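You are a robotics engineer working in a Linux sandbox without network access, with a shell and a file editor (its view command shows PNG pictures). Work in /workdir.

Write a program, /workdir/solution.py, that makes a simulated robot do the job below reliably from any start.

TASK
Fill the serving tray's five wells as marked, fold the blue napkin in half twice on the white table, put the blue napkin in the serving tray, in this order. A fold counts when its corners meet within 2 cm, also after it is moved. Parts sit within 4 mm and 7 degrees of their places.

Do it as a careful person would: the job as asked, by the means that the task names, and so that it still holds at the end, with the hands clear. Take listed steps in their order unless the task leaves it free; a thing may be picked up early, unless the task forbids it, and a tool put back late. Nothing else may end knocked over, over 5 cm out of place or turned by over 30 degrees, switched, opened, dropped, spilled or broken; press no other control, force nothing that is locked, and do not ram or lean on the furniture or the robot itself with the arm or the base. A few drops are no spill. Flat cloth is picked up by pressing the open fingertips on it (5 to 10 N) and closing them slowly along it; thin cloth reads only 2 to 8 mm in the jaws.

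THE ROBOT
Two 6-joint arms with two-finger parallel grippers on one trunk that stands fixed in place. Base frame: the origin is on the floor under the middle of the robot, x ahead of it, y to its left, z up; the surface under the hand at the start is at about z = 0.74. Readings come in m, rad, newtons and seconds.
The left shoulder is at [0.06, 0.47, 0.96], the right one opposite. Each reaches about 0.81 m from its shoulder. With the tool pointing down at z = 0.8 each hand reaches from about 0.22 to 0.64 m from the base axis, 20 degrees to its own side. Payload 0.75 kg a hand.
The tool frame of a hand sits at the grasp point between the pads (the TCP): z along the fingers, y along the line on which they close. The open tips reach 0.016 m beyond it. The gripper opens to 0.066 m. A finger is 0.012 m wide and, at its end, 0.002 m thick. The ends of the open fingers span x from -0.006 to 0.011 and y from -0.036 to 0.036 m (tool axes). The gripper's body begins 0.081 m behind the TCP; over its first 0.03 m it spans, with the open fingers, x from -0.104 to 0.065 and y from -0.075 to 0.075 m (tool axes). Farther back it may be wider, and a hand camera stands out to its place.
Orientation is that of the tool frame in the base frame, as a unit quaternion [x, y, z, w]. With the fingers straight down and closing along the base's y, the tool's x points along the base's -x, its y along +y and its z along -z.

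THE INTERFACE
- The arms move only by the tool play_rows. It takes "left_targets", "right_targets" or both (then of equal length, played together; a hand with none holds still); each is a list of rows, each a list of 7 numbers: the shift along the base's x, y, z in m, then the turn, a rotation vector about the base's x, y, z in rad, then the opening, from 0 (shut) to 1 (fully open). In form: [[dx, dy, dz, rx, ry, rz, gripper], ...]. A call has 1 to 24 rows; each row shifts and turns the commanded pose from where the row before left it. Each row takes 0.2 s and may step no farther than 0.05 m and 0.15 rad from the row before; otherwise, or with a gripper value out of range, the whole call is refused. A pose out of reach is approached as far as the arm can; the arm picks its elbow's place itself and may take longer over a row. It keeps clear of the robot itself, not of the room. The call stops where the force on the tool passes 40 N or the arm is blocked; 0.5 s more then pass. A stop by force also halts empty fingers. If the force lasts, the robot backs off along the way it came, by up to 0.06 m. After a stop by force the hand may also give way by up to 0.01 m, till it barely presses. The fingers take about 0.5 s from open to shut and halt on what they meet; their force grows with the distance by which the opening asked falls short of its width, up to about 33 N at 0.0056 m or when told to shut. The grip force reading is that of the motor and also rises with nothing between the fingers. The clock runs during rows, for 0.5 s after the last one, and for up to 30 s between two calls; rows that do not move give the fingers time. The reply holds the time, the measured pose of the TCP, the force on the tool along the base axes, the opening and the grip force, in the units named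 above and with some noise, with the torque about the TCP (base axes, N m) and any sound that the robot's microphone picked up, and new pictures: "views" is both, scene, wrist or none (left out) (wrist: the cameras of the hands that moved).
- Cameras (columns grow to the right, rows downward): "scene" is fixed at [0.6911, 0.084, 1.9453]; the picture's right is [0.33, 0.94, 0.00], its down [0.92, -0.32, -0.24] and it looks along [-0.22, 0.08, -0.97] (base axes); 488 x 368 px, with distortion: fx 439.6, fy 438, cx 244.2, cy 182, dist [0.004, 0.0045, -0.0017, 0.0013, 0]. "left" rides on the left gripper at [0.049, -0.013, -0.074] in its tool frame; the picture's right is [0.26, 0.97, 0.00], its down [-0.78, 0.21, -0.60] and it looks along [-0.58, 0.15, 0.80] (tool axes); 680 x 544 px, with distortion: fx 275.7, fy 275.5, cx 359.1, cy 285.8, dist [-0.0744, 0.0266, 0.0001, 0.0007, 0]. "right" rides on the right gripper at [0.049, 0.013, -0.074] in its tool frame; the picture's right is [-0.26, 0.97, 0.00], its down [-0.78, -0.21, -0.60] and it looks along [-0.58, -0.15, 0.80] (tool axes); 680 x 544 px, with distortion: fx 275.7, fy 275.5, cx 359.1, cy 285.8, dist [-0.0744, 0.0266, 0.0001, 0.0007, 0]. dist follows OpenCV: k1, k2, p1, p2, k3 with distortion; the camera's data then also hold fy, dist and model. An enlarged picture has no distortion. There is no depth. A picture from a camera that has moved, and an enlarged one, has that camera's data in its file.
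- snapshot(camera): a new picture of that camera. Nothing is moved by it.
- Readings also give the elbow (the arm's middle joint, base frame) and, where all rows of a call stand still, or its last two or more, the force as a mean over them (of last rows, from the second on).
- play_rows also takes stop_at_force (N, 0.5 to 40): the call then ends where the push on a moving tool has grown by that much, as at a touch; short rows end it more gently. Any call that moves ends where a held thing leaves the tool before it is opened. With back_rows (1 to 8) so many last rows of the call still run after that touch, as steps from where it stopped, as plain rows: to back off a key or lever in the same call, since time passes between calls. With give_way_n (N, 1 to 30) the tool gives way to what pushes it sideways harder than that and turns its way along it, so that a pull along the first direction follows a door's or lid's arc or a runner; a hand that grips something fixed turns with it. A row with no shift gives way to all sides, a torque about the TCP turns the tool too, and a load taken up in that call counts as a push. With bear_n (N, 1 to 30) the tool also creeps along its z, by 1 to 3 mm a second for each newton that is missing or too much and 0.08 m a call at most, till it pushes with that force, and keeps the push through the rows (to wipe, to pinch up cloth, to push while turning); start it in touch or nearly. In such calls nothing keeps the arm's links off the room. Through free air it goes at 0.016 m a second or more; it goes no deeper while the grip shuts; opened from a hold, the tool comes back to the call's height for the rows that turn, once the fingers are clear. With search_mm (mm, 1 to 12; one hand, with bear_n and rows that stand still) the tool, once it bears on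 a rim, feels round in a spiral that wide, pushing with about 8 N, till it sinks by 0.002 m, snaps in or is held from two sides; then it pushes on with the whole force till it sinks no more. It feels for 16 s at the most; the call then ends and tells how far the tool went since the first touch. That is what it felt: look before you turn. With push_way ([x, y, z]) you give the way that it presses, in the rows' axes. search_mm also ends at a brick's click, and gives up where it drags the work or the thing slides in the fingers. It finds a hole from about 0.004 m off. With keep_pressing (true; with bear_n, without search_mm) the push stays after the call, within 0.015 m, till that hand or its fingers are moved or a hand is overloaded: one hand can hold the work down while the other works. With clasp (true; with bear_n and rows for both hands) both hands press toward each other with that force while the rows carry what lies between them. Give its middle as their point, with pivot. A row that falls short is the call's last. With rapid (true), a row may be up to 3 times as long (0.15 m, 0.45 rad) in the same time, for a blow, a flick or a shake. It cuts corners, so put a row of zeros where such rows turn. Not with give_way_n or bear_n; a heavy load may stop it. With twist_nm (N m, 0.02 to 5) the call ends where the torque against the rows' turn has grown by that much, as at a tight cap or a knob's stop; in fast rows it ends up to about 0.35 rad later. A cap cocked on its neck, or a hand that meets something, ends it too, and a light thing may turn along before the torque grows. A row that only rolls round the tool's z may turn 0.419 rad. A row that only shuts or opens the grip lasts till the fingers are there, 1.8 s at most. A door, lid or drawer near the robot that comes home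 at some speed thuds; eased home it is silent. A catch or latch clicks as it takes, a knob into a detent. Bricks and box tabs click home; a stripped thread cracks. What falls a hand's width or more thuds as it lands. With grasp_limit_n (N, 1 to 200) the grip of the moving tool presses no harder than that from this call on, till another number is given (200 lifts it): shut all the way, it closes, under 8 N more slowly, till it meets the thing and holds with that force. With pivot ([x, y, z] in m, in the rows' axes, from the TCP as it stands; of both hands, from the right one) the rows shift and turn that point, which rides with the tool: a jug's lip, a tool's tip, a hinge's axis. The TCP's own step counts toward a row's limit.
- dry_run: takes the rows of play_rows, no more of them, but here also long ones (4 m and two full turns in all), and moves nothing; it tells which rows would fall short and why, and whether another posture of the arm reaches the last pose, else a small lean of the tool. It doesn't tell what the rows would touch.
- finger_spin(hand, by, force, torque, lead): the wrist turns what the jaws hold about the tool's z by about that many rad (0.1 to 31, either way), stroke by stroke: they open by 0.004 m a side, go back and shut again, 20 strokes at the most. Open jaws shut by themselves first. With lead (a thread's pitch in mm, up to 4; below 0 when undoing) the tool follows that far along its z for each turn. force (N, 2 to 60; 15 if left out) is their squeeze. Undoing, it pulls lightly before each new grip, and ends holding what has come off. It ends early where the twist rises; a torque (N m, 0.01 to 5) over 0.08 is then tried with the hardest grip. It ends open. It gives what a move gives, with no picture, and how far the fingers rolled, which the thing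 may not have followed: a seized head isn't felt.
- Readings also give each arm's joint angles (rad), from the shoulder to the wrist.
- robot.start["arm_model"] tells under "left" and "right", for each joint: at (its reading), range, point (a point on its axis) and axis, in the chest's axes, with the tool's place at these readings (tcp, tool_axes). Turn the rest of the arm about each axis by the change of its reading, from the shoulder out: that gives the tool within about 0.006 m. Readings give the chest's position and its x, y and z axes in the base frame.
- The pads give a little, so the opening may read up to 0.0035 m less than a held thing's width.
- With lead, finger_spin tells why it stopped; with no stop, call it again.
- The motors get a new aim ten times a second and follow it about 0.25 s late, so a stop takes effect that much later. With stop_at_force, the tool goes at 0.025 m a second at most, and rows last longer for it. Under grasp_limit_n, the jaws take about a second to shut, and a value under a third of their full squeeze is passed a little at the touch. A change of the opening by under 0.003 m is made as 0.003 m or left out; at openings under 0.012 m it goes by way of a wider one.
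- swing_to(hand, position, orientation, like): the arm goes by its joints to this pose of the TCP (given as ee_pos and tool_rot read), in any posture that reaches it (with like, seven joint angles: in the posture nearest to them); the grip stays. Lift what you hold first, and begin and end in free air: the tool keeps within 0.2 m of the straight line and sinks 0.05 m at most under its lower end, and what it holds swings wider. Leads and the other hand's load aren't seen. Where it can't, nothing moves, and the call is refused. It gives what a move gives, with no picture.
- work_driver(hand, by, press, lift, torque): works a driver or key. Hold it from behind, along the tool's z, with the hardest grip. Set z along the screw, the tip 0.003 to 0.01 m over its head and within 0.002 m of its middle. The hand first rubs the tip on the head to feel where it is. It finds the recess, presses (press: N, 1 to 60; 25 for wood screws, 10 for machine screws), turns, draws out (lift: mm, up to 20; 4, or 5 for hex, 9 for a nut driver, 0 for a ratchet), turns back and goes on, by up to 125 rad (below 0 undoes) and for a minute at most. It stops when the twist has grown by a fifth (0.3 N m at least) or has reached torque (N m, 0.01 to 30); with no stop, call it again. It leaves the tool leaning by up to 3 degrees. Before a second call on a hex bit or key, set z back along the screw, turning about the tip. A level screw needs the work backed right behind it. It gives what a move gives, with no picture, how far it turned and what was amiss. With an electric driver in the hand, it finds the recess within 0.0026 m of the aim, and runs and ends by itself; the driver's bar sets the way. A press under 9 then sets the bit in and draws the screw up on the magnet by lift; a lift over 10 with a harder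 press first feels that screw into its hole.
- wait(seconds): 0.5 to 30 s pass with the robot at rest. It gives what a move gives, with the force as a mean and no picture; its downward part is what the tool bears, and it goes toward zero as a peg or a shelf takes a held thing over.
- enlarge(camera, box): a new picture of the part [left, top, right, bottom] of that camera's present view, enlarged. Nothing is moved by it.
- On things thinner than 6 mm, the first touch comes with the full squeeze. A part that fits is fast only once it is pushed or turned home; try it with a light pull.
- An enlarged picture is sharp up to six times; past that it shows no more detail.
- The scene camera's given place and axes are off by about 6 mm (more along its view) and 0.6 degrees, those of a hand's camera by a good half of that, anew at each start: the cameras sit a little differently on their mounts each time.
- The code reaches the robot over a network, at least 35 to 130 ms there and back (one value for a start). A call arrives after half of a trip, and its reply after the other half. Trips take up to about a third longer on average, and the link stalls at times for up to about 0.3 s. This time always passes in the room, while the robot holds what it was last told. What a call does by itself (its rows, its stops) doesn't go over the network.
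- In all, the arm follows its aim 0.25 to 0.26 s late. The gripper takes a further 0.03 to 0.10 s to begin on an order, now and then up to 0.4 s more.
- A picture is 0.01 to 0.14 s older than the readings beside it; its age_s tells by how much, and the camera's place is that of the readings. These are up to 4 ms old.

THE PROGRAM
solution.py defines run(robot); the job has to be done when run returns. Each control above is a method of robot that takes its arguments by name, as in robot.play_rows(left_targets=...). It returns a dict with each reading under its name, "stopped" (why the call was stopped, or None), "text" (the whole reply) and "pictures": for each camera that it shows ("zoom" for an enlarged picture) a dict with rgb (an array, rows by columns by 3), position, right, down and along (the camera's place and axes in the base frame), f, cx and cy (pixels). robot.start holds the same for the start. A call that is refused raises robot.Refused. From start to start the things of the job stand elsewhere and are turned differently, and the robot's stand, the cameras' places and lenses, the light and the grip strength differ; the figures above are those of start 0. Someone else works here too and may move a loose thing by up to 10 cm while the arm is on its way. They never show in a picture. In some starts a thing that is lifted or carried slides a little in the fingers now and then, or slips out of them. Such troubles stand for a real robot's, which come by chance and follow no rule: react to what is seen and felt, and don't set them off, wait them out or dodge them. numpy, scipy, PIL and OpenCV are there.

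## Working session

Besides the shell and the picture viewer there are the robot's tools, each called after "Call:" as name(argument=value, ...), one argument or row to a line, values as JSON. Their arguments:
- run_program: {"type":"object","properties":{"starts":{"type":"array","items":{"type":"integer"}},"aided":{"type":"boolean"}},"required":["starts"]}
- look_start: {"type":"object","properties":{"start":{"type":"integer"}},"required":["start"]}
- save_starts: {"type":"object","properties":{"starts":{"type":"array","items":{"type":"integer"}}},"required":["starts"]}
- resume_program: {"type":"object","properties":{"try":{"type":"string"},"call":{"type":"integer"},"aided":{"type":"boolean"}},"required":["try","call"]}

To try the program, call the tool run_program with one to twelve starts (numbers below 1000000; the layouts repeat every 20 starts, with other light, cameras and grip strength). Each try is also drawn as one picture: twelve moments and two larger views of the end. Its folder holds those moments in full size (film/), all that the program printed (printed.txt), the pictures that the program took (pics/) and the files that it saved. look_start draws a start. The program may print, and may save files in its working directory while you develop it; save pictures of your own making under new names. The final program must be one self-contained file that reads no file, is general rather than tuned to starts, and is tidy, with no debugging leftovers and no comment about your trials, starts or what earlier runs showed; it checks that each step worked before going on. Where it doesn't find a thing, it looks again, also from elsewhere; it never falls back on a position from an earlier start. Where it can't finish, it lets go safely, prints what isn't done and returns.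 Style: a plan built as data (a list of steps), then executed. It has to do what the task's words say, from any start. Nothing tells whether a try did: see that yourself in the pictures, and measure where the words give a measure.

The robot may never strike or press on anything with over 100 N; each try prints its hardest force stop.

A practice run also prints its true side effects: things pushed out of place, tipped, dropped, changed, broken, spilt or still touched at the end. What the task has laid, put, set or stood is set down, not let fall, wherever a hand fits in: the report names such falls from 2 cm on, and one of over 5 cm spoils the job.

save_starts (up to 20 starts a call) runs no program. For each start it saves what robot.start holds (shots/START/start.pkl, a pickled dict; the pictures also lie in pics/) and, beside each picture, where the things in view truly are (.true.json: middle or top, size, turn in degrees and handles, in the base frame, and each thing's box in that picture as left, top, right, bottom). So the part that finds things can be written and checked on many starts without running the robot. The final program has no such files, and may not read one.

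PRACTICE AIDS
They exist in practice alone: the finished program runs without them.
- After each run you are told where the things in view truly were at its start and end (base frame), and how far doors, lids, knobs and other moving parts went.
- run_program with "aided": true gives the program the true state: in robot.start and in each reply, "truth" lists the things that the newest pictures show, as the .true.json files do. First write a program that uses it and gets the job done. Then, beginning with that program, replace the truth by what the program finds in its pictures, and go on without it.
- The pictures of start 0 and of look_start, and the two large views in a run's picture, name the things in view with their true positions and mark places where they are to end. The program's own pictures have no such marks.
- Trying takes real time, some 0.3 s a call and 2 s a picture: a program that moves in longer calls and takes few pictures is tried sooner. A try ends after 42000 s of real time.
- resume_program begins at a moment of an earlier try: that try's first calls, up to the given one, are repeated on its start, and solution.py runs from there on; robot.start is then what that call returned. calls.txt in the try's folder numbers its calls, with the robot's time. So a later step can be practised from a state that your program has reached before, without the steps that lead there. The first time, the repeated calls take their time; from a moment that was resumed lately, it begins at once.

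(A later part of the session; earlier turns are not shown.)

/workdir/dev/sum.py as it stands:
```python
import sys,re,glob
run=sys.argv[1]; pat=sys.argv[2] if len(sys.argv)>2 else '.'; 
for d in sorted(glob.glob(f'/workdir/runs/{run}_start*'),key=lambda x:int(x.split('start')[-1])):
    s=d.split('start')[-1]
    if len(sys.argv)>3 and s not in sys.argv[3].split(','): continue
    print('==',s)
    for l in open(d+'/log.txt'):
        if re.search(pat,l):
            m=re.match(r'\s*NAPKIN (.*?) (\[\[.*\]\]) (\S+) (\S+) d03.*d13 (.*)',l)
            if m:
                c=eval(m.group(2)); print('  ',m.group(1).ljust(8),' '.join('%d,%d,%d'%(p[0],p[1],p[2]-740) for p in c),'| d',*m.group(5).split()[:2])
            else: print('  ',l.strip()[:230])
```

Call:
run_program(
  starts=[0,1,3,4,6,7,9,10,14,17,18,19],
  aided=true,
)

```text
start 0: the program ran to its end; ended at 397 s after 201 calls; force stops 0; side effects: none; picture: runs/036_start0/film.png
truly, at the start (base frame, m): serving tray middle [0.568, 0.34, 0.756], turned 86.0 degrees; juice glass middle [0.585, 0.424, 0.786], turned 86.0 degrees; green dip pot middle [0.676, 0.372, 0.769], turned 86.0 degrees; yellow butter pot middle [0.668, 0.272, 0.767], turned 86.0 degrees; white salt shaker middle [0.571, 0.245, 0.773], turned 86.0 degrees; black pepper shaker middle [0.578, 0.329, 0.773], turned 86.0 degrees; blue napkin middle [0.445, -0.02, 0.74], its own corners [[0.261, 0.169, 0.741], [0.259, -0.194, 0.741], [0.62, -0.203, 0.741], [0.622, 0.161, 0.741]], 100% lying open; white table top [0.52, 0.13, 0.74], turned -90.0 degrees; serving tray top [0.61, 0.337, 0.746], turned 86.0 degrees
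truly, at the end (base frame, m): serving tray middle [0.566, 0.337, 0.756], turned 85.0 degrees; juice glass middle [0.428, 0.237, 0.798], turned 47.0 degrees; green dip pot middle [0.434, 0.305, 0.781], turned 50.0 degrees; yellow butter pot middle [0.439, 0.368, 0.779], turned 101.0 degrees; white salt shaker middle [0.446, 0.421, 0.785], turned 99.0 degrees; black pepper shaker middle [0.448, 0.467, 0.785], turned 99.0 degrees; blue napkin middle [0.608, 0.316, 0.75], its own corners [[0.707, 0.239, 0.747], [0.681, 0.224, 0.747], [0.679, 0.221, 0.747], [0.676, 0.213, 0.749]], 28% lying open; white table top [0.52, 0.13, 0.74], turned -90.0 degrees; serving tray top [0.607, 0.334, 0.746], turned 85.0 degrees; yellow screw cap middle [0.28, -0.493, 0.757], turned 0.0 degrees; red screw cap middle [0.28, -0.428, 0.757], turned 0.0 degrees; blue screw cap middle [0.28, -0.558, 0.757], turned 0.0 degrees; white dripper middle [0.355, -0.501, 0.76], turned 0.0 degrees; white dripper middle [0.355, -0.453, 0.76], turned 0.0 degrees; white dripper middle [0.355, -0.549, 0.76], turned 0.0 degrees; dripper stand middle [0.355, -0.525, 0.748], turned -90.0 degrees

start 1: the program ran to its end; ended at 412 s after 203 calls; force stops 0; side effects: none; picture: runs/036_start1/film.png
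truly, at the start (base frame, m): serving tray middle [0.503, 0.396, 0.756], turned -98.0 degrees; juice glass middle [0.481, 0.313, 0.786], turned -98.0 degrees; green dip pot middle [0.393, 0.371, 0.769], turned -98.0 degrees; yellow butter pot middle [0.407, 0.47, 0.767], turned -98.0 degrees; white salt shaker middle [0.506, 0.492, 0.773], turned -98.0 degrees; black pepper shaker middle [0.494, 0.407, 0.773], turned -98.0 degrees; blue napkin middle [0.485, -0.081, 0.74], its own corners [[0.329, 0.131, 0.741], [0.28, -0.227, 0.741], [0.633, -0.286, 0.741], [0.685, 0.074, 0.741]], 100% lying open; white table top [0.52, 0.13, 0.74], turned -90.0 degrees; serving tray top [0.462, 0.402, 0.746], turned -98.0 degrees
truly, at the end (base frame, m): serving tray middle [0.516, 0.399, 0.756], turned -100.0 degrees; juice glass middle [0.661, 0.486, 0.798], turned -121.0 degrees; green dip pot middle [0.651, 0.418, 0.781], turned -124.0 degrees; yellow butter pot middle [0.64, 0.356, 0.779], turned -102.0 degrees; white salt shaker middle [0.628, 0.304, 0.785], turned -110.0 degrees; black pepper shaker middle [0.622, 0.256, 0.785], turned -122.0 degrees; blue napkin middle [0.466, 0.391, 0.749], its own corners [[0.53, 0.285, 0.748], [0.522, 0.286, 0.747], [0.522, 0.284, 0.748], [0.515, 0.283, 0.749]], 27% lying open; white table top [0.52, 0.13, 0.74], turned -90.0 degrees; serving tray top [0.475, 0.406, 0.746], turned -100.0 degrees; yellow screw cap middle [0.28, -0.493, 0.757], turned 0.0 degrees; red screw cap middle [0.28, -0.428, 0.757], turned 0.0 degrees; blue screw cap middle [0.28, -0.558, 0.757], turned 0.0 degrees; white dripper middle [0.355, -0.501, 0.76], turned 0.0 degrees; white dripper middle [0.355, -0.453, 0.76], turned 0.0 degrees; white dripper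 middle [0.355, -0.549, 0.76], turned 0.0 degrees; dripper stand middle [0.355, -0.525, 0.748], turned -90.0 degrees

start 3: the program ran to its end; ended at 493 s after 261 calls; force stops 0; side effects: none; picture: runs/036_start3/film.png
truly, at the start (base frame, m): serving tray middle [0.558, 0.372, 0.756], turned -77.0 degrees; juice glass middle [0.567, 0.287, 0.786], turned -77.0 degrees; green dip pot middle [0.464, 0.31, 0.769], turned -77.0 degrees; yellow butter pot middle [0.442, 0.408, 0.767], turned -77.0 degrees; white salt shaker middle [0.527, 0.463, 0.773], turned -77.0 degrees; black pepper shaker middle [0.546, 0.38, 0.773], turned -77.0 degrees; blue napkin middle [0.495, -0.02, 0.74], its own corners [[0.311, 0.169, 0.741], [0.309, -0.194, 0.741], [0.67, -0.203, 0.741], [0.672, 0.161, 0.741]], 100% lying open; white table top [0.57, 0.13, 0.74], turned -90.0 degrees; serving tray top [0.517, 0.363, 0.746], turned -77.0 degrees
truly, at the end (base frame, m): serving tray middle [0.558, 0.372, 0.756], turned -77.0 degrees; juice glass middle [0.659, 0.51, 0.798], turned -54.0 degrees; green dip pot middle [0.674, 0.442, 0.781], turned 54.0 degrees; yellow butter pot middle [0.686, 0.38, 0.779], turned 44.0 degrees; white salt shaker middle [0.698, 0.328, 0.785], turned -160.0 degrees; black pepper shaker middle [0.601, 0.451, 0.76], turned -162.0 degrees; blue napkin middle [0.522, 0.356, 0.75], its own corners [[0.632, 0.291, 0.748], [0.623, 0.302, 0.747], [0.625, 0.294, 0.747], [0.622, 0.293, 0.748]], 25% lying open; white table top [0.57, 0.13, 0.74], turned -90.0 degrees; serving tray top [0.517, 0.363, 0.746], turned -77.0 degrees; yellow screw cap middle [0.33, -0.493, 0.757], turned 0.0 degrees; red screw cap middle [0.33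, -0.428, 0.757], turned 0.0 degrees; blue screw cap middle [0.33, -0.558, 0.757], turned 0.0 degrees; white dripper middle [0.405, -0.501, 0.76], turned 0.0 degrees; green screw cap middle [0.33, -0.623, 0.757], turned 0.0 degrees; white dripper middle [0.405, -0.453, 0.76], turned 0.0 degrees; white dripper middle [0.405, -0.549, 0.76], turned 0.0 degrees

start 4: the program ran to its end; ended at 334 s after 176 calls; force stops 0; side effects: none; picture: runs/036_start4/film.png
truly, at the start (base frame, m): serving tray middle [0.465, 0.354, 0.756], turned -94.0 degrees; juice glass middle [0.45, 0.27, 0.786], turned -94.0 degrees; green dip pot middle [0.358, 0.321, 0.769], turned -94.0 degrees; yellow butter pot middle [0.364, 0.421, 0.767], turned -94.0 degrees; white salt shaker middle [0.461, 0.45, 0.773], turned -94.0 degrees; black pepper shaker middle [0.456, 0.365, 0.773], turned -94.0 degrees; blue napkin middle [0.477, -0.009, 0.74], its own corners [[0.269, 0.152, 0.741], [0.318, -0.206, 0.741], [0.675, -0.165, 0.741], [0.626, 0.194, 0.741]], 100% lying open; white table top [0.57, 0.13, 0.74], turned -90.0 degrees; serving tray top [0.424, 0.357, 0.746], turned -94.0 degrees
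truly, at the end (base frame, m): serving tray middle [0.465, 0.354, 0.756], turned -94.0 degrees; juice glass middle [0.6, 0.457, 0.798], turned -69.0 degrees; green dip pot middle [0.597, 0.389, 0.781], turned -94.0 degrees; yellow butter pot middle [0.593, 0.325, 0.779], turned -92.0 degrees; white salt shaker middle [0.589, 0.273, 0.785], turned -105.0 degrees; black pepper shaker middle [0.586, 0.224, 0.785], turned -134.0 degrees; blue napkin middle [0.42, 0.353, 0.75], its own corners [[0.505, 0.264, 0.748], [0.495, 0.261, 0.747], [0.494, 0.259, 0.748], [0.49, 0.252, 0.748]], 27% lying open; white table top [0.57, 0.13, 0.74], turned -90.0 degrees; serving tray top [0.424, 0.357, 0.746], turned -94.0 degrees; yellow screw cap middle [0.33, -0.493, 0.757], turned 0.0 degrees; blue screw cap middle [0.33, -0.558, 0.757], turned 0.0 degrees; red screw cap middle [0.33, -0.428, 0.757], turned 0.0 degrees; green screw cap middle [0.33, -0.623, 0.757], turned 0.0 degrees; white dripper middle [0.405, -0.501, 0.76], turned 0.0 degrees; white dripper middle [0.405, -0.549, 0.76], turned 0.0 degrees; white dripper middle [0.405, -0.453, 0.76], turned 0.0 degrees

start 6: the program ran to its end; ended at 255 s after 134 calls; force stops 0; side effects: tt napkin is still touched; picture: runs/036_start6/film.png
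truly, at the start (base frame, m): serving tray middle [0.495, 0.377, 0.756], turned -93.0 degrees; juice glass middle [0.481, 0.293, 0.786], turned -93.0 degrees; green dip pot middle [0.388, 0.342, 0.769], turned -93.0 degrees; yellow butter pot middle [0.392, 0.442, 0.767], turned -93.0 degrees; white salt shaker middle [0.489, 0.472, 0.773], turned -93.0 degrees; black pepper shaker middle [0.485, 0.387, 0.773], turned -93.0 degrees; blue napkin middle [0.468, 0.057, 0.741], its own corners [[0.271, 0.231, 0.741], [0.298, -0.131, 0.741], [0.656, -0.11, 0.741], [0.628, 0.22, 0.777]], 100% lying open; white table top [0.52, 0.18, 0.74], turned -90.0 degrees; serving tray top [0.453, 0.379, 0.746], turned -93.0 degrees; red screw cap middle [0.28, -0.378, 0.757], turned 0.0 degrees
truly, at the end (base frame, m): serving tray middle [0.495, 0.377, 0.756], turned -93.0 degrees; juice glass middle [0.629, 0.483, 0.798], turned -69.0 degrees; green dip pot middle [0.626, 0.414, 0.781], turned -91.0 degrees; yellow butter pot middle [0.622, 0.35, 0.779], turned -83.0 degrees; white salt shaker middle [0.62, 0.297, 0.785], turned -105.0 degrees; black pepper shaker middle [0.617, 0.25, 0.785], turned -115.0 degrees; blue napkin middle [0.444, -0.089, 0.748], its own corners [[0.536, 0.085, 0.788], [0.516, -0.27, 0.741], [0.515, -0.274, 0.741], [0.53, 0.08, 0.789]], 50% lying open; white table top [0.52, 0.18, 0.74], turned -90.0 degrees; serving tray top [0.453, 0.379, 0.746], turned -93.0 degrees; red screw cap middle [0.28, -0.378, 0.757], turned 0.0 degrees; white dripper middle [0.355, -0.403, 0.76], turned 0.0 degrees

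start 7: the program ran to its end; ended at 338 s after 164 calls; force stops 0; side effects: none; picture: runs/036_start7/film.png
truly, at the start (base frame, m): serving tray middle [0.461, 0.385, 0.756], turned 177.0 degrees; juice glass middle [0.377, 0.399, 0.786], turned 177.0 degrees; green dip pot middle [0.427, 0.492, 0.769], turned 177.0 degrees; yellow butter pot middle [0.526, 0.487, 0.767], turned 177.0 degrees; white salt shaker middle [0.557, 0.39, 0.773], turned 177.0 degrees; black pepper shaker middle [0.472, 0.394, 0.773], turned 177.0 degrees; blue napkin middle [0.481, -0.078, 0.74], its own corners [[0.306, 0.119, 0.741], [0.288, -0.244, 0.741], [0.647, -0.268, 0.741], [0.665, 0.094, 0.741]], 100% lying open; white table top [0.57, 0.13, 0.74], turned -90.0 degrees; serving tray top [0.463, 0.426, 0.746], turned 177.0 degrees
truly, at the end (base frame, m): serving tray middle [0.461, 0.385, 0.756], turned 177.0 degrees; juice glass middle [0.568, 0.251, 0.798], turned 166.0 degrees; green dip pot middle [0.499, 0.254, 0.781], turned 141.0 degrees; yellow butter pot middle [0.436, 0.258, 0.779], turned 154.0 degrees; white salt shaker middle [0.382, 0.26, 0.785], turned 150.0 degrees; black pepper shaker middle [0.336, 0.263, 0.785], turned 164.0 degrees; blue napkin middle [0.425, 0.419, 0.749], its own corners [[0.525, 0.344, 0.747], [0.492, 0.315, 0.747], [0.491, 0.316, 0.748], [0.484, 0.316, 0.749]], 28% lying open; white table top [0.57, 0.13, 0.74], turned -90.0 degrees; serving tray top [0.463, 0.426, 0.746], turned 177.0 degrees; yellow screw cap middle [0.33, -0.493, 0.757], turned 0.0 degrees; blue screw cap middle [0.33, -0.558, 0.757], turned 0.0 degrees; red screw cap middle [0.33, -0.428, 0.757], turned 0.0 degrees; green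 screw cap middle [0.33, -0.623, 0.757], turned 0.0 degrees; white dripper middle [0.405, -0.501, 0.76], turned 0.0 degrees; white dripper middle [0.405, -0.549, 0.76], turned 0.0 degrees; dripper stand middle [0.405, -0.525, 0.748], turned -90.0 degrees

start 9: the program ran to its end; ended at 282 s after 153 calls; force stops 0; side effects: none; picture: runs/036_start9/film.png
truly, at the start (base frame, m): serving tray middle [0.446, 0.347, 0.756], turned -91.0 degrees; juice glass middle [0.434, 0.262, 0.786], turned -91.0 degrees; green dip pot middle [0.34, 0.309, 0.769], turned -91.0 degrees; yellow butter pot middle [0.342, 0.409, 0.767], turned -91.0 degrees; white salt shaker middle [0.438, 0.442, 0.773], turned -91.0 degrees; black pepper shaker middle [0.436, 0.357, 0.773], turned -91.0 degrees; blue napkin middle [0.462, -0.107, 0.74], its own corners [[0.293, 0.095, 0.741], [0.264, -0.267, 0.741], [0.623, -0.302, 0.741], [0.651, 0.06, 0.741]], 100% lying open; white table top [0.52, 0.08, 0.74], turned -90.0 degrees; serving tray top [0.405, 0.348, 0.746], turned -91.0 degrees
truly, at the end (base frame, m): serving tray middle [0.446, 0.347, 0.756], turned -91.0 degrees; juice glass middle [0.576, 0.457, 0.798], turned -67.0 degrees; green dip pot middle [0.576, 0.386, 0.781], turned -114.0 degrees; yellow butter pot middle [0.573, 0.324, 0.779], turned -89.0 degrees; white salt shaker middle [0.574, 0.271, 0.785], turned -104.0 degrees; black pepper shaker middle [0.572, 0.222, 0.785], turned -90.0 degrees; blue napkin middle [0.401, 0.332, 0.75], its own corners [[0.489, 0.246, 0.749], [0.481, 0.242, 0.747], [0.481, 0.241, 0.748], [0.476, 0.235, 0.748]], 26% lying open; white table top [0.52, 0.08, 0.74], turned -90.0 degrees; serving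 tray top [0.405, 0.348, 0.746], turned -91.0 degrees; red screw cap middle [0.28, -0.478, 0.757], turned 0.0 degrees; yellow screw cap middle [0.28, -0.543, 0.757], turned 0.0 degrees; white dripper middle [0.355, -0.503, 0.76], turned 0.0 degrees; blue screw cap middle [0.28, -0.608, 0.757], turned 0.0 degrees; white dripper middle [0.355, -0.551, 0.76], turned 0.0 degrees; white dripper middle [0.355, -0.599, 0.76], turned 0.0 degrees; dripper stand middle [0.355, -0.575, 0.748], turned -90.0 degrees

start 10: the program ran to its end; ended at 429 s after 219 calls; force stops 0; side effects: none; picture: runs/036_start10/film.png
truly, at the start (base frame, m): serving tray middle [0.608, 0.373, 0.756], turned -12.0 degrees; juice glass middle [0.69, 0.347, 0.786], turned -12.0 degrees; green dip pot middle [0.627, 0.263, 0.769], turned -12.0 degrees; yellow butter pot middle [0.529, 0.283, 0.767], turned -12.0 degrees; white salt shaker middle [0.513, 0.383, 0.773], turned -12.0 degrees; black pepper shaker middle [0.597, 0.366, 0.773], turned -12.0 degrees; blue napkin middle [0.506, -0.069, 0.74], its own corners [[0.336, 0.132, 0.741], [0.309, -0.229, 0.741], [0.667, -0.263, 0.741], [0.695, 0.099, 0.741]], 100% lying open; white table top [0.57, 0.13, 0.74], turned -90.0 degrees; serving tray top [0.6, 0.333, 0.746], turned -12.0 degrees
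truly, at the end (base frame, m): serving tray middle [0.609, 0.374, 0.756], turned -12.0 degrees; juice glass middle [0.524, 0.521, 0.798], turned 14.0 degrees; green dip pot middle [0.593, 0.507, 0.781], turned 24.0 degrees; yellow butter pot middle [0.654, 0.495, 0.779], turned 84.0 degrees; white salt shaker middle [0.707, 0.484, 0.785], turned -8.0 degrees; black pepper shaker middle [0.597, 0.355, 0.773], turned -17.0 degrees; blue napkin middle [0.426, -0.026, 0.744], its own corners [[0.524, -0.027, 0.742], [0.517, -0.099, 0.741], [0.516, -0.102, 0.741], [0.515, -0.116, 0.741]], 26% lying open; white table top [0.57, 0.13, 0.74], turned -90.0 degrees; serving tray top [0.6, 0.333, 0.746], turned -12.0 degrees; green screw cap middle [0.33, -0.623, 0.757], turned 0.0 degrees; blue screw cap middle [0.33, -0.558, 0.757], turned 0.0 degrees; green-label bottle middle [0.385, -0.74, 0.798], turned -94.0 degrees; yellow screw cap middle [0.33, -0.493, 0.757], turned 0.0 degrees; white dripper middle [0.405, -0.597, 0.76], turned 0.0 degrees; blue-label bottle middle [0.385, -0.825, 0.798], turned -92.0 degrees; white dripper middle [0.405, -0.549, 0.76], turned 0.0 degrees

start 14: the program ran to its end; ended at 318 s after 164 calls; force stops 0; side effects: none; picture: runs/036_start14/film.png
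truly, at the start (base frame, m): serving tray middle [0.528, 0.38, 0.756], turned -174.0 degrees; juice glass middle [0.442, 0.38, 0.786], turned -174.0 degrees; green dip pot middle [0.476, 0.48, 0.769], turned -174.0 degrees; yellow butter pot middle [0.576, 0.491, 0.767], turned -174.0 degrees; white salt shaker middle [0.621, 0.4, 0.773], turned -174.0 degrees; black pepper shaker middle [0.537, 0.391, 0.773], turned -174.0 degrees; blue napkin middle [0.434, -0.046, 0.74], its own corners [[0.232, 0.123, 0.741], [0.268, -0.239, 0.741], [0.627, -0.209, 0.741], [0.59, 0.152, 0.741]], 100% lying open; white table top [0.52, 0.13, 0.74], turned -90.0 degrees; serving tray top [0.523, 0.421, 0.746], turned -174.0 degrees
truly, at the end (base frame, m): serving tray middle [0.528, 0.38, 0.756], turned -174.0 degrees; juice glass middle [0.652, 0.265, 0.798], turned -173.0 degrees; green dip pot middle [0.585, 0.257, 0.781], turned 149.0 degrees; yellow butter pot middle [0.522, 0.249, 0.779], turned 162.0 degrees; white salt shaker middle [0.47, 0.245, 0.785], turned 160.0 degrees; black pepper shaker middle [0.421, 0.24, 0.785], turned 161.0 degrees; blue napkin middle [0.489, 0.402, 0.749], its own corners [[0.593, 0.326, 0.748], [0.583, 0.328, 0.747], [0.582, 0.327, 0.748], [0.581, 0.326, 0.749]], 26% lying open; white table top [0.52, 0.13, 0.74], turned -90.0 degrees; serving tray top [0.523, 0.421, 0.746], turned -174.0 degrees; yellow screw cap middle [0.28, -0.493, 0.757], turned 0.0 degrees; red screw cap middle [0.28, -0.428, 0.757], turned 0.0 degrees; blue screw cap middle [0.28, -0.558, 0.757], turned 0.0 degrees; white dripper middle [0.355, -0.501, 0.76], turned 0.0 degrees; white dripper middle [0.355, -0.453, 0.76], turned 0.0 degrees; white dripper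 middle [0.355, -0.549, 0.76], turned 0.0 degrees; dripper stand middle [0.355, -0.525, 0.748], turned -90.0 degrees

start 17: the program ran to its end; ended at 437 s after 215 calls; force stops 0; side effects: none; picture: runs/036_start17/film.png
truly, at the start (base frame, m): serving tray middle [0.561, 0.351, 0.756], turned 78.0 degrees; juice glass middle [0.588, 0.432, 0.786], turned 78.0 degrees; green dip pot middle [0.672, 0.369, 0.769], turned 78.0 degrees; yellow butter pot middle [0.652, 0.271, 0.767], turned 78.0 degrees; white salt shaker middle [0.552, 0.256, 0.773], turned 78.0 degrees; black pepper shaker middle [0.569, 0.339, 0.773], turned 78.0 degrees; blue napkin middle [0.495, -0.02, 0.74], its own corners [[0.311, 0.169, 0.741], [0.309, -0.194, 0.741], [0.67, -0.203, 0.741], [0.672, 0.161, 0.741]], 100% lying open; white table top [0.57, 0.13, 0.74], turned -90.0 degrees; serving tray top [0.602, 0.343, 0.746], turned 78.0 degrees
truly, at the end (base frame, m): serving tray middle [0.56, 0.352, 0.756], turned 78.0 degrees; juice glass middle [0.411, 0.268, 0.798], turned 54.0 degrees; green dip pot middle [0.427, 0.336, 0.781], turned 113.0 degrees; yellow butter pot middle [0.439, 0.397, 0.779], turned 79.0 degrees; white salt shaker middle [0.495, 0.277, 0.759], turned -50.0 degrees; black pepper shaker middle [0.461, 0.496, 0.785], turned 115.0 degrees; blue napkin middle [0.431, -0.007, 0.744], its own corners [[0.528, 0.002, 0.744], [0.532, -0.063, 0.741], [0.532, -0.067, 0.741], [0.531, -0.089, 0.741]], 27% lying open; white table top [0.57, 0.13, 0.74], turned -90.0 degrees; serving tray top [0.601, 0.343, 0.746], turned 78.0 degrees; green-label bottle middle [0.385, -0.74, 0.798], turned -94.0 degrees; yellow screw cap middle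 [0.33, -0.493, 0.757], turned 0.0 degrees; blue-label bottle middle [0.385, -0.825, 0.798], turned -92.0 degrees; red screw cap middle [0.33, -0.428, 0.757], turned 0.0 degrees; dripper stand middle [0.405, -0.525, 0.748], turned -90.0 degrees

start 18: the program ran to its end; ended at 298 s after 164 calls; force stops 0; side effects: none; picture: runs/036_start18/film.png
truly, at the start (base frame, m): serving tray middle [0.462, 0.382, 0.756], turned -13.0 degrees; juice glass middle [0.543, 0.354, 0.786], turned -13.0 degrees; green dip pot middle [0.478, 0.271, 0.769], turned -13.0 degrees; yellow butter pot middle [0.381, 0.293, 0.767], turned -13.0 degrees; white salt shaker middle [0.367, 0.393, 0.773], turned -13.0 degrees; black pepper shaker middle [0.45, 0.374, 0.773], turned -13.0 degrees; blue napkin middle [0.491, -0.081, 0.74], its own corners [[0.293, 0.093, 0.741], [0.32, -0.269, 0.741], [0.679, -0.249, 0.741], [0.652, 0.113, 0.741]], 100% lying open; white table top [0.57, 0.13, 0.74], turned -90.0 degrees; serving tray top [0.453, 0.342, 0.746], turned -13.0 degrees
truly, at the end (base frame, m): serving tray middle [0.462, 0.382, 0.756], turned -13.0 degrees; juice glass middle [0.379, 0.531, 0.798], turned 11.0 degrees; green dip pot middle [0.448, 0.516, 0.781], turned 47.0 degrees; yellow butter pot middle [0.509, 0.503, 0.779], turned 23.0 degrees; white salt shaker middle [0.562, 0.492, 0.785], turned 0.0 degrees; black pepper shaker middle [0.608, 0.481, 0.785], turned 0.0 degrees; blue napkin middle [0.443, 0.326, 0.749], its own corners [[0.507, 0.215, 0.747], [0.491, 0.215, 0.747], [0.489, 0.215, 0.748], [0.495, 0.22, 0.748]], 27% lying open; white table top [0.57, 0.13, 0.74], turned -90.0 degrees; serving tray top [0.453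, 0.342, 0.746], turned -13.0 degrees; yellow screw cap middle [0.33, -0.493, 0.757], turned 0.0 degrees; blue screw cap middle [0.33, -0.558, 0.757], turned 0.0 degrees; red screw cap middle [0.33, -0.428, 0.757], turned 0.0 degrees; green screw cap middle [0.33, -0.623, 0.757], turned 0.0 degrees; white dripper middle [0.405, -0.501, 0.76], turned 0.0 degrees; white dripper middle [0.405, -0.549, 0.76], turned 0.0 degrees; dripper stand middle [0.405, -0.525, 0.748], turned -90.0 degrees

start 19: the program ran to its end; ended at 294 s after 152 calls; force stops 0; side effects: none; picture: runs/036_start19/film.png
truly, at the start (base frame, m): serving tray middle [0.567, 0.369, 0.756], turned 71.0 degrees; juice glass middle [0.604, 0.446, 0.786], turned 71.0 degrees; green dip pot middle [0.679, 0.372, 0.769], turned 71.0 degrees; yellow butter pot middle [0.646, 0.278, 0.767], turned 71.0 degrees; white salt shaker middle [0.545, 0.276, 0.773], turned 71.0 degrees; black pepper shaker middle [0.573, 0.356, 0.773], turned 71.0 degrees; blue napkin middle [0.527, -0.059, 0.74], its own corners [[0.355, 0.141, 0.741], [0.331, -0.221, 0.741], [0.69, -0.252, 0.741], [0.714, 0.11, 0.741]], 100% lying open; white table top [0.57, 0.13, 0.74], turned -90.0 degrees; serving tray top [0.606, 0.356, 0.746], turned 71.0 degrees
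truly, at the end (base frame, m): serving tray middle [0.567, 0.369, 0.756], turned 71.0 degrees; juice glass middle [0.408, 0.305, 0.798], turned 47.0 degrees; green dip pot middle [0.431, 0.371, 0.781], turned 27.0 degrees; yellow butter pot middle [0.452, 0.43, 0.779], turned 98.0 degrees; white salt shaker middle [0.47, 0.479, 0.785], turned 95.0 degrees; black pepper shaker middle [0.485, 0.525, 0.785], turned 96.0 degrees; blue napkin middle [0.599, 0.342, 0.75], its own corners [[0.678, 0.247, 0.747], [0.648, 0.233, 0.747], [0.648, 0.23, 0.748], [0.637, 0.226, 0.748]], 28% lying open; white table top [0.57, 0.13, 0.74], turned -90.0 degrees; serving tray top [0.606, 0.356, 0.746], turned 71.0 degrees; yellow screw cap middle [0.33, -0.493, 0.757], turned 0.0 degrees; blue screw cap middle [0.33, -0.558, 0.757], turned 0.0 degrees; red screw cap middle [0.33, -0.428, 0.757], turned 0.0 degrees; green screw cap middle [0.33, -0.623, 0.757], turned 0.0 degrees; white dripper middle [0.405, -0.501, 0.76], turned 0.0 degrees; white dripper middle [0.405, -0.549, 0.76], turned 0.0 degrees; dripper stand middle [0.405, -0.525, 0.748], turned -90.0 degrees
```

```bash
cd /workdir && python3 dev/sum.py 036 'VARIANT|SPREAD (fold1|ironed|left off|END)|TROUBLE|CRASH|WIDTH|held|dragged|FINAL' | sed -E "s/VARIANT.*'iron': ([0-9.]+).*'iron_y': ([0-9.]+), 'iron_n': ([0-9]).*float64\(([0-9.]{5}).*'lag': ([0-9.]+).*/V iron \1 y \2 n \3 tilt \4 lag \5/" | cut -c1-170
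```

```text
== 0
   VARIANT {'pin': 3, 'low': 0.005, 'from': 0.042, 'depth': 0.023, 'deep': 0.027, 'across': 0.018, 'tail': 0.038, 'open_r': 0.044, 'iron': 0.022, 'iron_x': 0.1, 'iron_y':
   [66] t=141.8 (184) | l [418.2 219.8 829.4] e[-4.6 -4.1 -7.6] F[-0.  2.  8.] w52.8 the left tool went since the first touch: [-0.0046, -0.0039, -0.0077] stopped in row 
   SEARCH stopped in row 3 (left hand): it sank and bears again, or is held from two sides; the commanded pose is now the measured one
   dragged right [ -1.  -26.5   3. ]
   closed left [1.  2.  2.1] WIDTH 1.9
   closed right [-1.  -1.3  2.2] WIDTH 2.3
   SPREAD fold1 371 [[4, 368, 1], [1, 3, 1], [-1, -3, 1], [-10, 364, 2]] at [521, -359] top 0.758 0.51
   dragged right [10.5  9.9  4.9]
   SPREAD ironed 370 [[2, 368, 1], [0, 2, 1], [0, -2, 1], [-12, 363, 2]] at [520, -352] top 0.759 0.51
   held [45, 27, -9]
   closed right [3.1 6.7 4. ] WIDTH 0.0
   [148] t=299.7 (544) | r [348.2 -40.5 809.5] e[ 21.7  -1.5 -32.4] F[ 0. -0.  1.] w0.0 stopped in row 4 (right hand): the held thing left the tool; the commanded pose is
   closed right [3.7 7.3 4.1] WIDTH 0.0
   [156] t=317.1 (591) | r [347.8 -36.1 812.2] e[ 19.2  -2.8 -29.6] F[2. 2. 1.] w0.0 stopped in row 4 (right hand): the held thing left the tool; the commanded pose is no
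   closed right [3.2 8.  4.1] WIDTH 2.3
   SPREAD left off 16 [[11, -9, 2], [0, 2, 1], [0, -2, 1], [-2, -13, 2]] at [551, -84] top 0.763 0.27
   closed left [ 3.5 -4.   4.6] WIDTH 9.5
   SPREAD END 41 [[-28, -16, 7], [-1, -1, 7], [1, 1, 7], [4, 9, 9]] at [674, 213] top 0.77 0.28
   FINAL seated 5 margins [26, 11] [64, 21] sides [197, 192]
== 1
   VARIANT {'pin': 3, 'low': 0.005, 'from': 0.042, 'depth': 0.023, 'deep': 0.027, 'across': 0.018, 'tail': 0.038, 'open_r': 0.044, 'iron': 0.034, 'iron_x': 0.1, 'iron_y':
   [15] t=40.1 (63) | l [626.9 348.1 800.8] e[-5.1  2.6 -6.3] F[-1.  1.  8.] w39.6 the left tool went since the first touch: [-0.0048, 0.0028, -0.0067] stopped in row 3 (
   SEARCH stopped in row 3 (left hand): it sank and bears again, or is held from two sides; the commanded pose is now the measured one
   closed left [-0.  -2.1  4.3] WIDTH 1.6
   closed right [3.2 1.6 3. ] WIDTH 1.8
   SPREAD fold1 372 [[3, 369, 1], [0, 3, 1], [0, -3, 1], [-8, 364, 2]] at [527, -288] top 0.763 0.52
   SPREAD ironed 373 [[3, 370, 1], [0, 3, 1], [0, -3, 1], [-8, 364, 2]] at [527, -288] top 0.764 0.52
   held [43, 29, -11]
   closed right [1.4 7.2 5. ] WIDTH 2.2
   SPREAD left off 16 [[5, -12, 3], [-1, 3, 1], [1, -3, 2], [-3, -13, 2]] at [553, -61] top 0.762 0.26
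   closed left [7.  0.3 4. ] WIDTH 8.8
   SPREAD END 15 [[-8, -2, 8], [0, -1, 7], [0, 1, 8], [6, 4, 9]] at [525, 277] top 0.768 0.27
   FINAL seated 5 margins [62, 8] [27, 23] sides [183, 188]
== 3
   VARIANT {'pin': 3, 'low': 0.005, 'from': 0.042, 'depth': 0.023, 'deep': 0.027, 'across': 0.018, 'tail': 0.038, 'open_r': 0.044, 'iron': 0.022, 'iron_x': 0.1, 'iron_y':
   TROUBLE the pepper shaker is not in its well
   closed left [1.4 2.6 2.4] WIDTH 1.8
   closed right [3.3 2.9 2.6] WIDTH 4.8
   SPREAD fold1 370 [[1, 368, 1], [-1, 2, 1], [1, -2, 2], [-20, 363, 2]] at [521, -321] top 0.762 0.51
   SPREAD ironed 370 [[1, 368, 1], [-1, 2, 1], [1, -2, 2], [-20, 363, 2]] at [521, -321] top 0.762 0.51
   held [43, 28, -9]
   closed right [1.7 7.5 4.6] WIDTH 2.1
   SPREAD left off 12 [[4, -4, 2], [0, 2, 1], [0, -2, 2], [-8, -5, 3]] at [551, -87] top 0.766 0.27
   closed left [ 2.9 -3.4  3.9] WIDTH 11.0
   SPREAD END 14 [[-6, 9, 8], [0, -4, 7], [0, 4, 7], [3, 4, 8]] at [620, 289] top 0.773 0.25
   FINAL seated 4 margins [57, 26] [41, 18] sides [186, 180]
   TROUBLE a part has left its well
== 4
   VARIANT {'pin': 3, 'low': 0.005, 'from': 0.042, 'depth': 0.023, 'deep': 0.027, 'across': 0.018, 'tail': 0.038, 'open_r': 0.044, 'iron': 0.034, 'iron_x': 0.1, 'iron_y':
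   [53] t=104.5 (139) | l [590.7 230.1 799. ] e[ -1.4  -0.5 -12.4] F[-4.  2.  7.] w25.5 the left tool went since the first touch: [-0.0013, -0.0004, -0.0122] stopped in r
   SEARCH stopped in row 3 (left hand): it sank and bears again, or is held from two sides; the commanded pose is now the measured one
   dragged right [ -4.  -38.1   1.3]
   closed left [-0.3 -1.   1.5] WIDTH 1.7
   closed right [-1.3 -1.8  1.7] WIDTH 2.0
   SPREAD fold1 370 [[2, 367, 1], [0, 3, 1], [0, -3, 1], [-12, 363, 2]] at [530, -273] top 0.763 0.51
   SPREAD ironed 370 [[2, 367, 1], [0, 3, 1], [0, -3, 1], [-12, 362, 2]] at [530, -272] top 0.763 0.51
   held [48, 30, -11]
   closed right [ 5.6 10.3  4.4] WIDTH 1.7
   SPREAD left off 16 [[6, -5, 2], [0, 3, 1], [0, -3, 2], [-5, -12, 2]] at [549, -58] top 0.772 0.26
   closed left [ 2.6 -2.2  2.3] WIDTH 8.4
   SPREAD END 19 [[-10, -5, 8], [0, -1, 7], [0, 1, 8], [4, 8, 8]] at [503, 270] top 0.777 0.27
   FINAL seated 5 margins [51, 14] [46, 25] sides [189, 185]
== 6
   VARIANT {'pin': 3, 'low': 0.005, 'from': 0.042, 'depth': 0.023, 'deep': 0.027, 'across': 0.018, 'tail': 0.038, 'open_r': 0.044, 'iron': 0.022, 'iron_x': 0.1, 'iron_y':
   dragged right [ -4.9 -37.3   3. ]
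   dragged right [ -1.9 -23.9   3.4]
   closed left [0.1 2.1 2.4] WIDTH 2.4
   closed right [1.  0.1 2.7] WIDTH 1.7
   SPREAD fold1 370 [[3, 368, 1], [0, 2, 1], [0, -2, 1], [-9, 363, 2]] at [527, -293] top 0.758 0.52
   dragged right [11.5  9.8  5.7]
   SPREAD ironed 371 [[-1, 369, 1], [0, 2, 1], [0, -2, 1], [-6, 364, 2]] at [530, -284] top 0.761 0.51
   held [50, 29, -9]
   closed right [3.1 7.3 2.7] WIDTH 1.7
   [134] t=255.0 (491) | r [381.6  38.1 794.9] e[ 4.8 -9.7 -8.5] F[-0. -1. -1.] w0.0 | l [485.1  66.6 797.9] e[ 0.2  1.4 -2.5] F[-3.  1.  1.] w1.9 stopped in row 4 (right
   TROUBLE an arm was stopped on its way (stopped in row 4 (right hand): the held thing left the tool; the commanded pose is now the measured one)
== 7
   VARIANT {'pin': 3, 'low': 0.005, 'from': 0.042, 'depth': 0.023, 'deep': 0.027, 'across': 0.018, 'tail': 0.038, 'open_r': 0.044, 'iron': 0.034, 'iron_x': 0.1, 'iron_y':
   closed left [5.6 4.6 3.8] WIDTH 4.0
   closed right [2.8 4.3 3.7] WIDTH 2.0
   SPREAD fold1 370 [[7, 368, 1], [0, 2, 1], [0, -2, 2], [-7, 366, 2]] at [527, -287] top 0.76 0.51
   SPREAD ironed 369 [[6, 368, 1], [1, 1, 1], [-1, -1, 2], [-7, 365, 2]] at [527, -286] top 0.76 0.51
   held [46, 31, -11]
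   closed right [2.3 9.2 4.6] WIDTH 0.0
   closed right [2.6 9.  4.8] WIDTH 2.0
   SPREAD left off 14 [[11, 0, 1], [0, 1, 1], [0, -1, 1], [-2, -4, 2]] at [538, -63] top 0.768 0.27
   closed left [5.8 0.4 4.9] WIDTH 2.4
   SPREAD END 50 [[-34, -29, 7], [-1, 1, 7], [1, -1, 8], [8, 0, 9]] at [488, 317] top 0.773 0.28
   FINAL seated 5 margins [74, 27] [-4, 6] sides [209, 197]
== 9
   VARIANT {'pin': 3, 'low': 0.005, 'from': 0.042, 'depth': 0.023, 'deep': 0.027, 'across': 0.018, 'tail': 0.038, 'open_r': 0.044, 'iron': 0.022, 'iron_x': 0.1, 'iron_y':
   closed left [ 0.3 -0.1  3.2] WIDTH 1.9
   closed right [-0.4  2.5  2.1] WIDTH 2.5
   SPREAD fold1 368 [[2, 367, 1], [0, 2, 1], [0, -2, 2], [-10, 363, 2]] at [528, -314] top 0.757 0.51
   SPREAD ironed 368 [[2, 367, 1], [0, 2, 1], [0, -2, 2], [-11, 363, 2]] at [528, -314] top 0.757 0.51
   held [43, 29, -9]
   closed right [1.9 7.8 3.2] WIDTH 2.8
   SPREAD left off 13 [[4, -5, 3], [0, 1, 1], [0, -1, 2], [-7, -10, 2]] at [559, -70] top 0.778 0.26
   closed left [ 4.7 -5.9  3.5] WIDTH 9.9
   SPREAD END 17 [[-8, -5, 9], [0, -1, 7], [0, 1, 8], [5, 7, 8]] at [483, 243] top 0.78 0.26
   FINAL seated 5 margins [64, 17] [33, 23] sides [185, 189]
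== 10
   VARIANT {'pin': 3, 'low': 0.005, 'from': 0.042, 'depth': 0.023, 'deep': 0.027, 'across': 0.018, 'tail': 0.038, 'open_r': 0.044, 'iron': 0.034, 'iron_x': 0.1, 'iron_y':
   TROUBLE the pepper shaker is not in its well
   closed left [ 1.3 -0.1  4.8] WIDTH 3.7
   closed right [3.8 3.3 3.5] WIDTH 2.0
   SPREAD fold1 371 [[2, 369, 1], [1, 2, 1], [-1, -2, 1], [-9, 364, 2]] at [509, -328] top 0.758 0.51
   SPREAD ironed 371 [[3, 369, 1], [1, 2, 1], [-1, -2, 1], [-9, 364, 2]] at [509, -328] top 0.758 0.51
   held [43, 29, -10]
   closed right [2.7 8.  4. ] WIDTH 0.0
   closed right [1.6 9.2 4.3] WIDTH 1.7
   SPREAD left off 91 [[6, 75, 2], [0, 2, 1], [0, -2, 1], [-1, -16, 1]] at [506, -121] top 0.769 0.26
   TROUBLE the napkin's top layer does not lie flat
== 14
   VARIANT {'pin': 3, 'low': 0.005, 'from': 0.042, 'depth': 0.023, 'deep': 0.027, 'across': 0.018, 'tail': 0.038, 'open_r': 0.044, 'iron': 0.022, 'iron_x': 0.1, 'iron_y':
   closed left [-1.   1.1  2.9] WIDTH 2.1
   closed right [ 2.1 -3.2  3.2] WIDTH 1.9
   SPREAD fold1 370 [[5, 368, 1], [2, 2, 1], [-2, -2, 1], [-15, 364, 2]] at [518, -309] top 0.761 0.51
   dragged right [11.9  9.8  6. ]
   SPREAD ironed 370 [[0, 368, 1], [2, 2, 1], [-2, -2, 1], [-19, 364, 2]] at [519, -303] top 0.759 0.51
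   held [42, 27, -10]
   closed right [-2.9 14.3  4.7] WIDTH 1.7
   SPREAD left off 14 [[7, -1, 1], [1, 2, 1], [-1, -2, 1], [-6, -4, 3]] at [540, -86] top 0.765 0.27
   closed left [0.1 6.2 4.3] WIDTH 10.7
   SPREAD END 12 [[-10, 3, 8], [-1, 0, 7], [1, 0, 8], [2, 1, 9]] at [579, 323] top 0.766 0.26
   FINAL seated 5 margins [83, 37] [13, 9] sides [186, 183]
== 17
   VARIANT {'pin': 3, 'low': 0.005, 'from': 0.042, 'depth': 0.023, 'deep': 0.027, 'across': 0.018, 'tail': 0.038, 'open_r': 0.044, 'iron': 0.034, 'iron_x': 0.1, 'iron_y':
   [63] t=130.3 (149) | l [550.5 327.8 866.9] e[  79.4 -129.2   34.9] F[-4.  1. -1.] w0.0 stopped in row 6 (left hand): the held thing left the tool; the commanded pose i
   NOT SEATED an arm was stopped on its way (stopped in row 6 (left hand): the held thing left the tool; the commanded pose is now the measured one)
   TROUBLE the salt shaker is not in its well
   dragged right [ -4.1 -16.9   1.9]
   closed left [-1.5  1.2  2.1] WIDTH 2.0
   closed right [-0.6 -0.5  2.2] WIDTH 4.4
   SPREAD fold1 372 [[2, 369, 1], [1, 3, 1], [-1, -3, 1], [-13, 364, 2]] at [545, -289] top 0.761 0.52
   SPREAD ironed 372 [[2, 369, 1], [1, 3, 1], [-1, -3, 1], [-13, 364, 2]] at [545, -289] top 0.761 0.52
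   held [45, 29, -11]
   closed right [-1.6 11.4  4.2] WIDTH 2.0
   SPREAD left off 92 [[4, 68, 4], [0, 2, 1], [0, -2, 1], [-4, -24, 1]] at [552, -60] top 0.774 0.27
   TROUBLE the napkin's top layer does not lie flat
== 18
   VARIANT {'pin': 3, 'low': 0.005, 'from': 0.042, 'depth': 0.023, 'deep': 0.027, 'across': 0.018, 'tail': 0.038, 'open_r': 0.044, 'iron': 0.022, 'iron_x': 0.1, 'iron_y':
   closed left [0.8 1.4 2.6] WIDTH 1.8
   closed right [ 2.7 -1.5  3. ] WIDTH 1.8
   SPREAD fold1 368 [[5, 367, 1], [2, 1, 1], [-2, -1, 1], [-8, 362, 2]] at [539, -304] top 0.761 0.52
   SPREAD ironed 368 [[5, 367, 1], [2, 1, 1], [-2, -1, 1], [-8, 362, 2]] at [539, -304] top 0.761 0.52
   held [56, 30, -10]
   closed right [-1.3 15.1  5. ] WIDTH 1.8
   SPREAD left off 15 [[13, 2, 1], [1, 1, 1], [-1, -1, 1], [0, 1, 2]] at [554, -76] top 0.767 0.27
   closed left [2.2 5.1 3.7] WIDTH 10.8
   SPREAD END 18 [[-16, -5, 7], [-1, 0, 7], [1, 0, 8], [-3, -6, 8]] at [502, 213] top 0.769 0.27
   FINAL seated 5 margins [29, 0] [51, 36] sides [194, 183]
== 19
   VARIANT {'pin': 3, 'low': 0.005, 'from': 0.042, 'depth': 0.023, 'deep': 0.027, 'across': 0.018, 'tail': 0.038, 'open_r': 0.044, 'iron': 0.034, 'iron_x': 0.1, 'iron_y':
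   closed left [ 2.5 -5.4  4. ] WIDTH 2.7
   closed right [1.7 1.3 2.3] WIDTH 3.5
   SPREAD fold1 368 [[4, 366, 1], [-1, 2, 1], [1, -2, 2], [-10, 361, 2]] at [526, -290] top 0.761 0.52
   SPREAD ironed 368 [[5, 366, 1], [-1, 2, 1], [1, -2, 2], [-10, 361, 2]] at [526, -290] top 0.761 0.52
   held [45, 29, -10]
   closed right [ 0.3 13.4  5. ] WIDTH 2.3
   SPREAD left off 17 [[1, -4, 3], [-1, 2, 1], [1, -2, 2], [-11, -11, 3]] at [555, -79] top 0.78 0.27
   closed left [-0.9  5.6  4.1] WIDTH 4.3
   SPREAD END 46 [[-26, -22, 7], [0, -1, 7], [0, 1, 8], [9, 8, 8]] at [648, 225] top 0.788 0.28
   FINAL seated 5 margins [30, 14] [59, 18] sides [198, 193]
```

```bash
cd /workdir && python3 dev/sum.py 036 'NOT SEATED|SEARCH|left the tool|TROUBLE.*well' | cut -c1-200
```

```text
== 0
   SEARCH stopped in row 3 (left hand): it sank and bears again, or is held from two sides; the commanded pose is now the measured one
   NOT SEATED the juice glass or the tray has moved
   [148] t=299.7 (544) | r [348.2 -40.5 809.5] e[ 21.7  -1.5 -32.4] F[ 0. -0.  1.] w0.0 stopped in row 4 (right hand): the held thing left the tool; the commanded pose is now the measured one stopped 
   [156] t=317.1 (591) | r [347.8 -36.1 812.2] e[ 19.2  -2.8 -29.6] F[2. 2. 1.] w0.0 stopped in row 4 (right hand): the held thing left the tool; the commanded pose is now the measured one stopped in 
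== 1
   SEARCH stopped in row 3 (left hand): it sank and bears again, or is held from two sides; the commanded pose is now the measured one
   NOT SEATED the butter pot or the tray has moved
   SEARCH None
   NOT SEATED the juice glass or the tray has moved
== 3
   NOT SEATED the salt shaker or the tray has moved
   NOT SEATED the pepper shaker or the tray has moved
   NOT SEATED the pepper shaker or the tray has moved
   TROUBLE the pepper shaker is not in its well
   TROUBLE a part has left its well
== 4
   SEARCH stopped in row 3 (left hand): it sank and bears again, or is held from two sides; the commanded pose is now the measured one
   NOT SEATED the pepper shaker or the tray has moved
== 6
   [134] t=255.0 (491) | r [381.6  38.1 794.9] e[ 4.8 -9.7 -8.5] F[-0. -1. -1.] w0.0 | l [485.1  66.6 797.9] e[ 0.2  1.4 -2.5] F[-3.  1.  1.] w1.9 stopped in row 4 (right hand): the held thing left th
   TROUBLE an arm was stopped on its way (stopped in row 4 (right hand): the held thing left the tool; the commanded pose is now the measured one)
== 7
== 9
== 10
   NOT SEATED the pepper shaker or the tray has moved
   TROUBLE the pepper shaker is not in its well
== 14
== 17
   NOT SEATED the butter pot or the tray has moved
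   [63] t=130.3 (149) | l [550.5 327.8 866.9] e[  79.4 -129.2   34.9] F[-4.  1. -1.] w0.0 stopped in row 6 (left hand): the held thing left the tool; the commanded pose is now the measured one stopped
   NOT SEATED an arm was stopped on its way (stopped in row 6 (left hand): the held thing left the tool; the commanded pose is now the measured one)
   TROUBLE the salt shaker is not in its well
== 18
== 19
```

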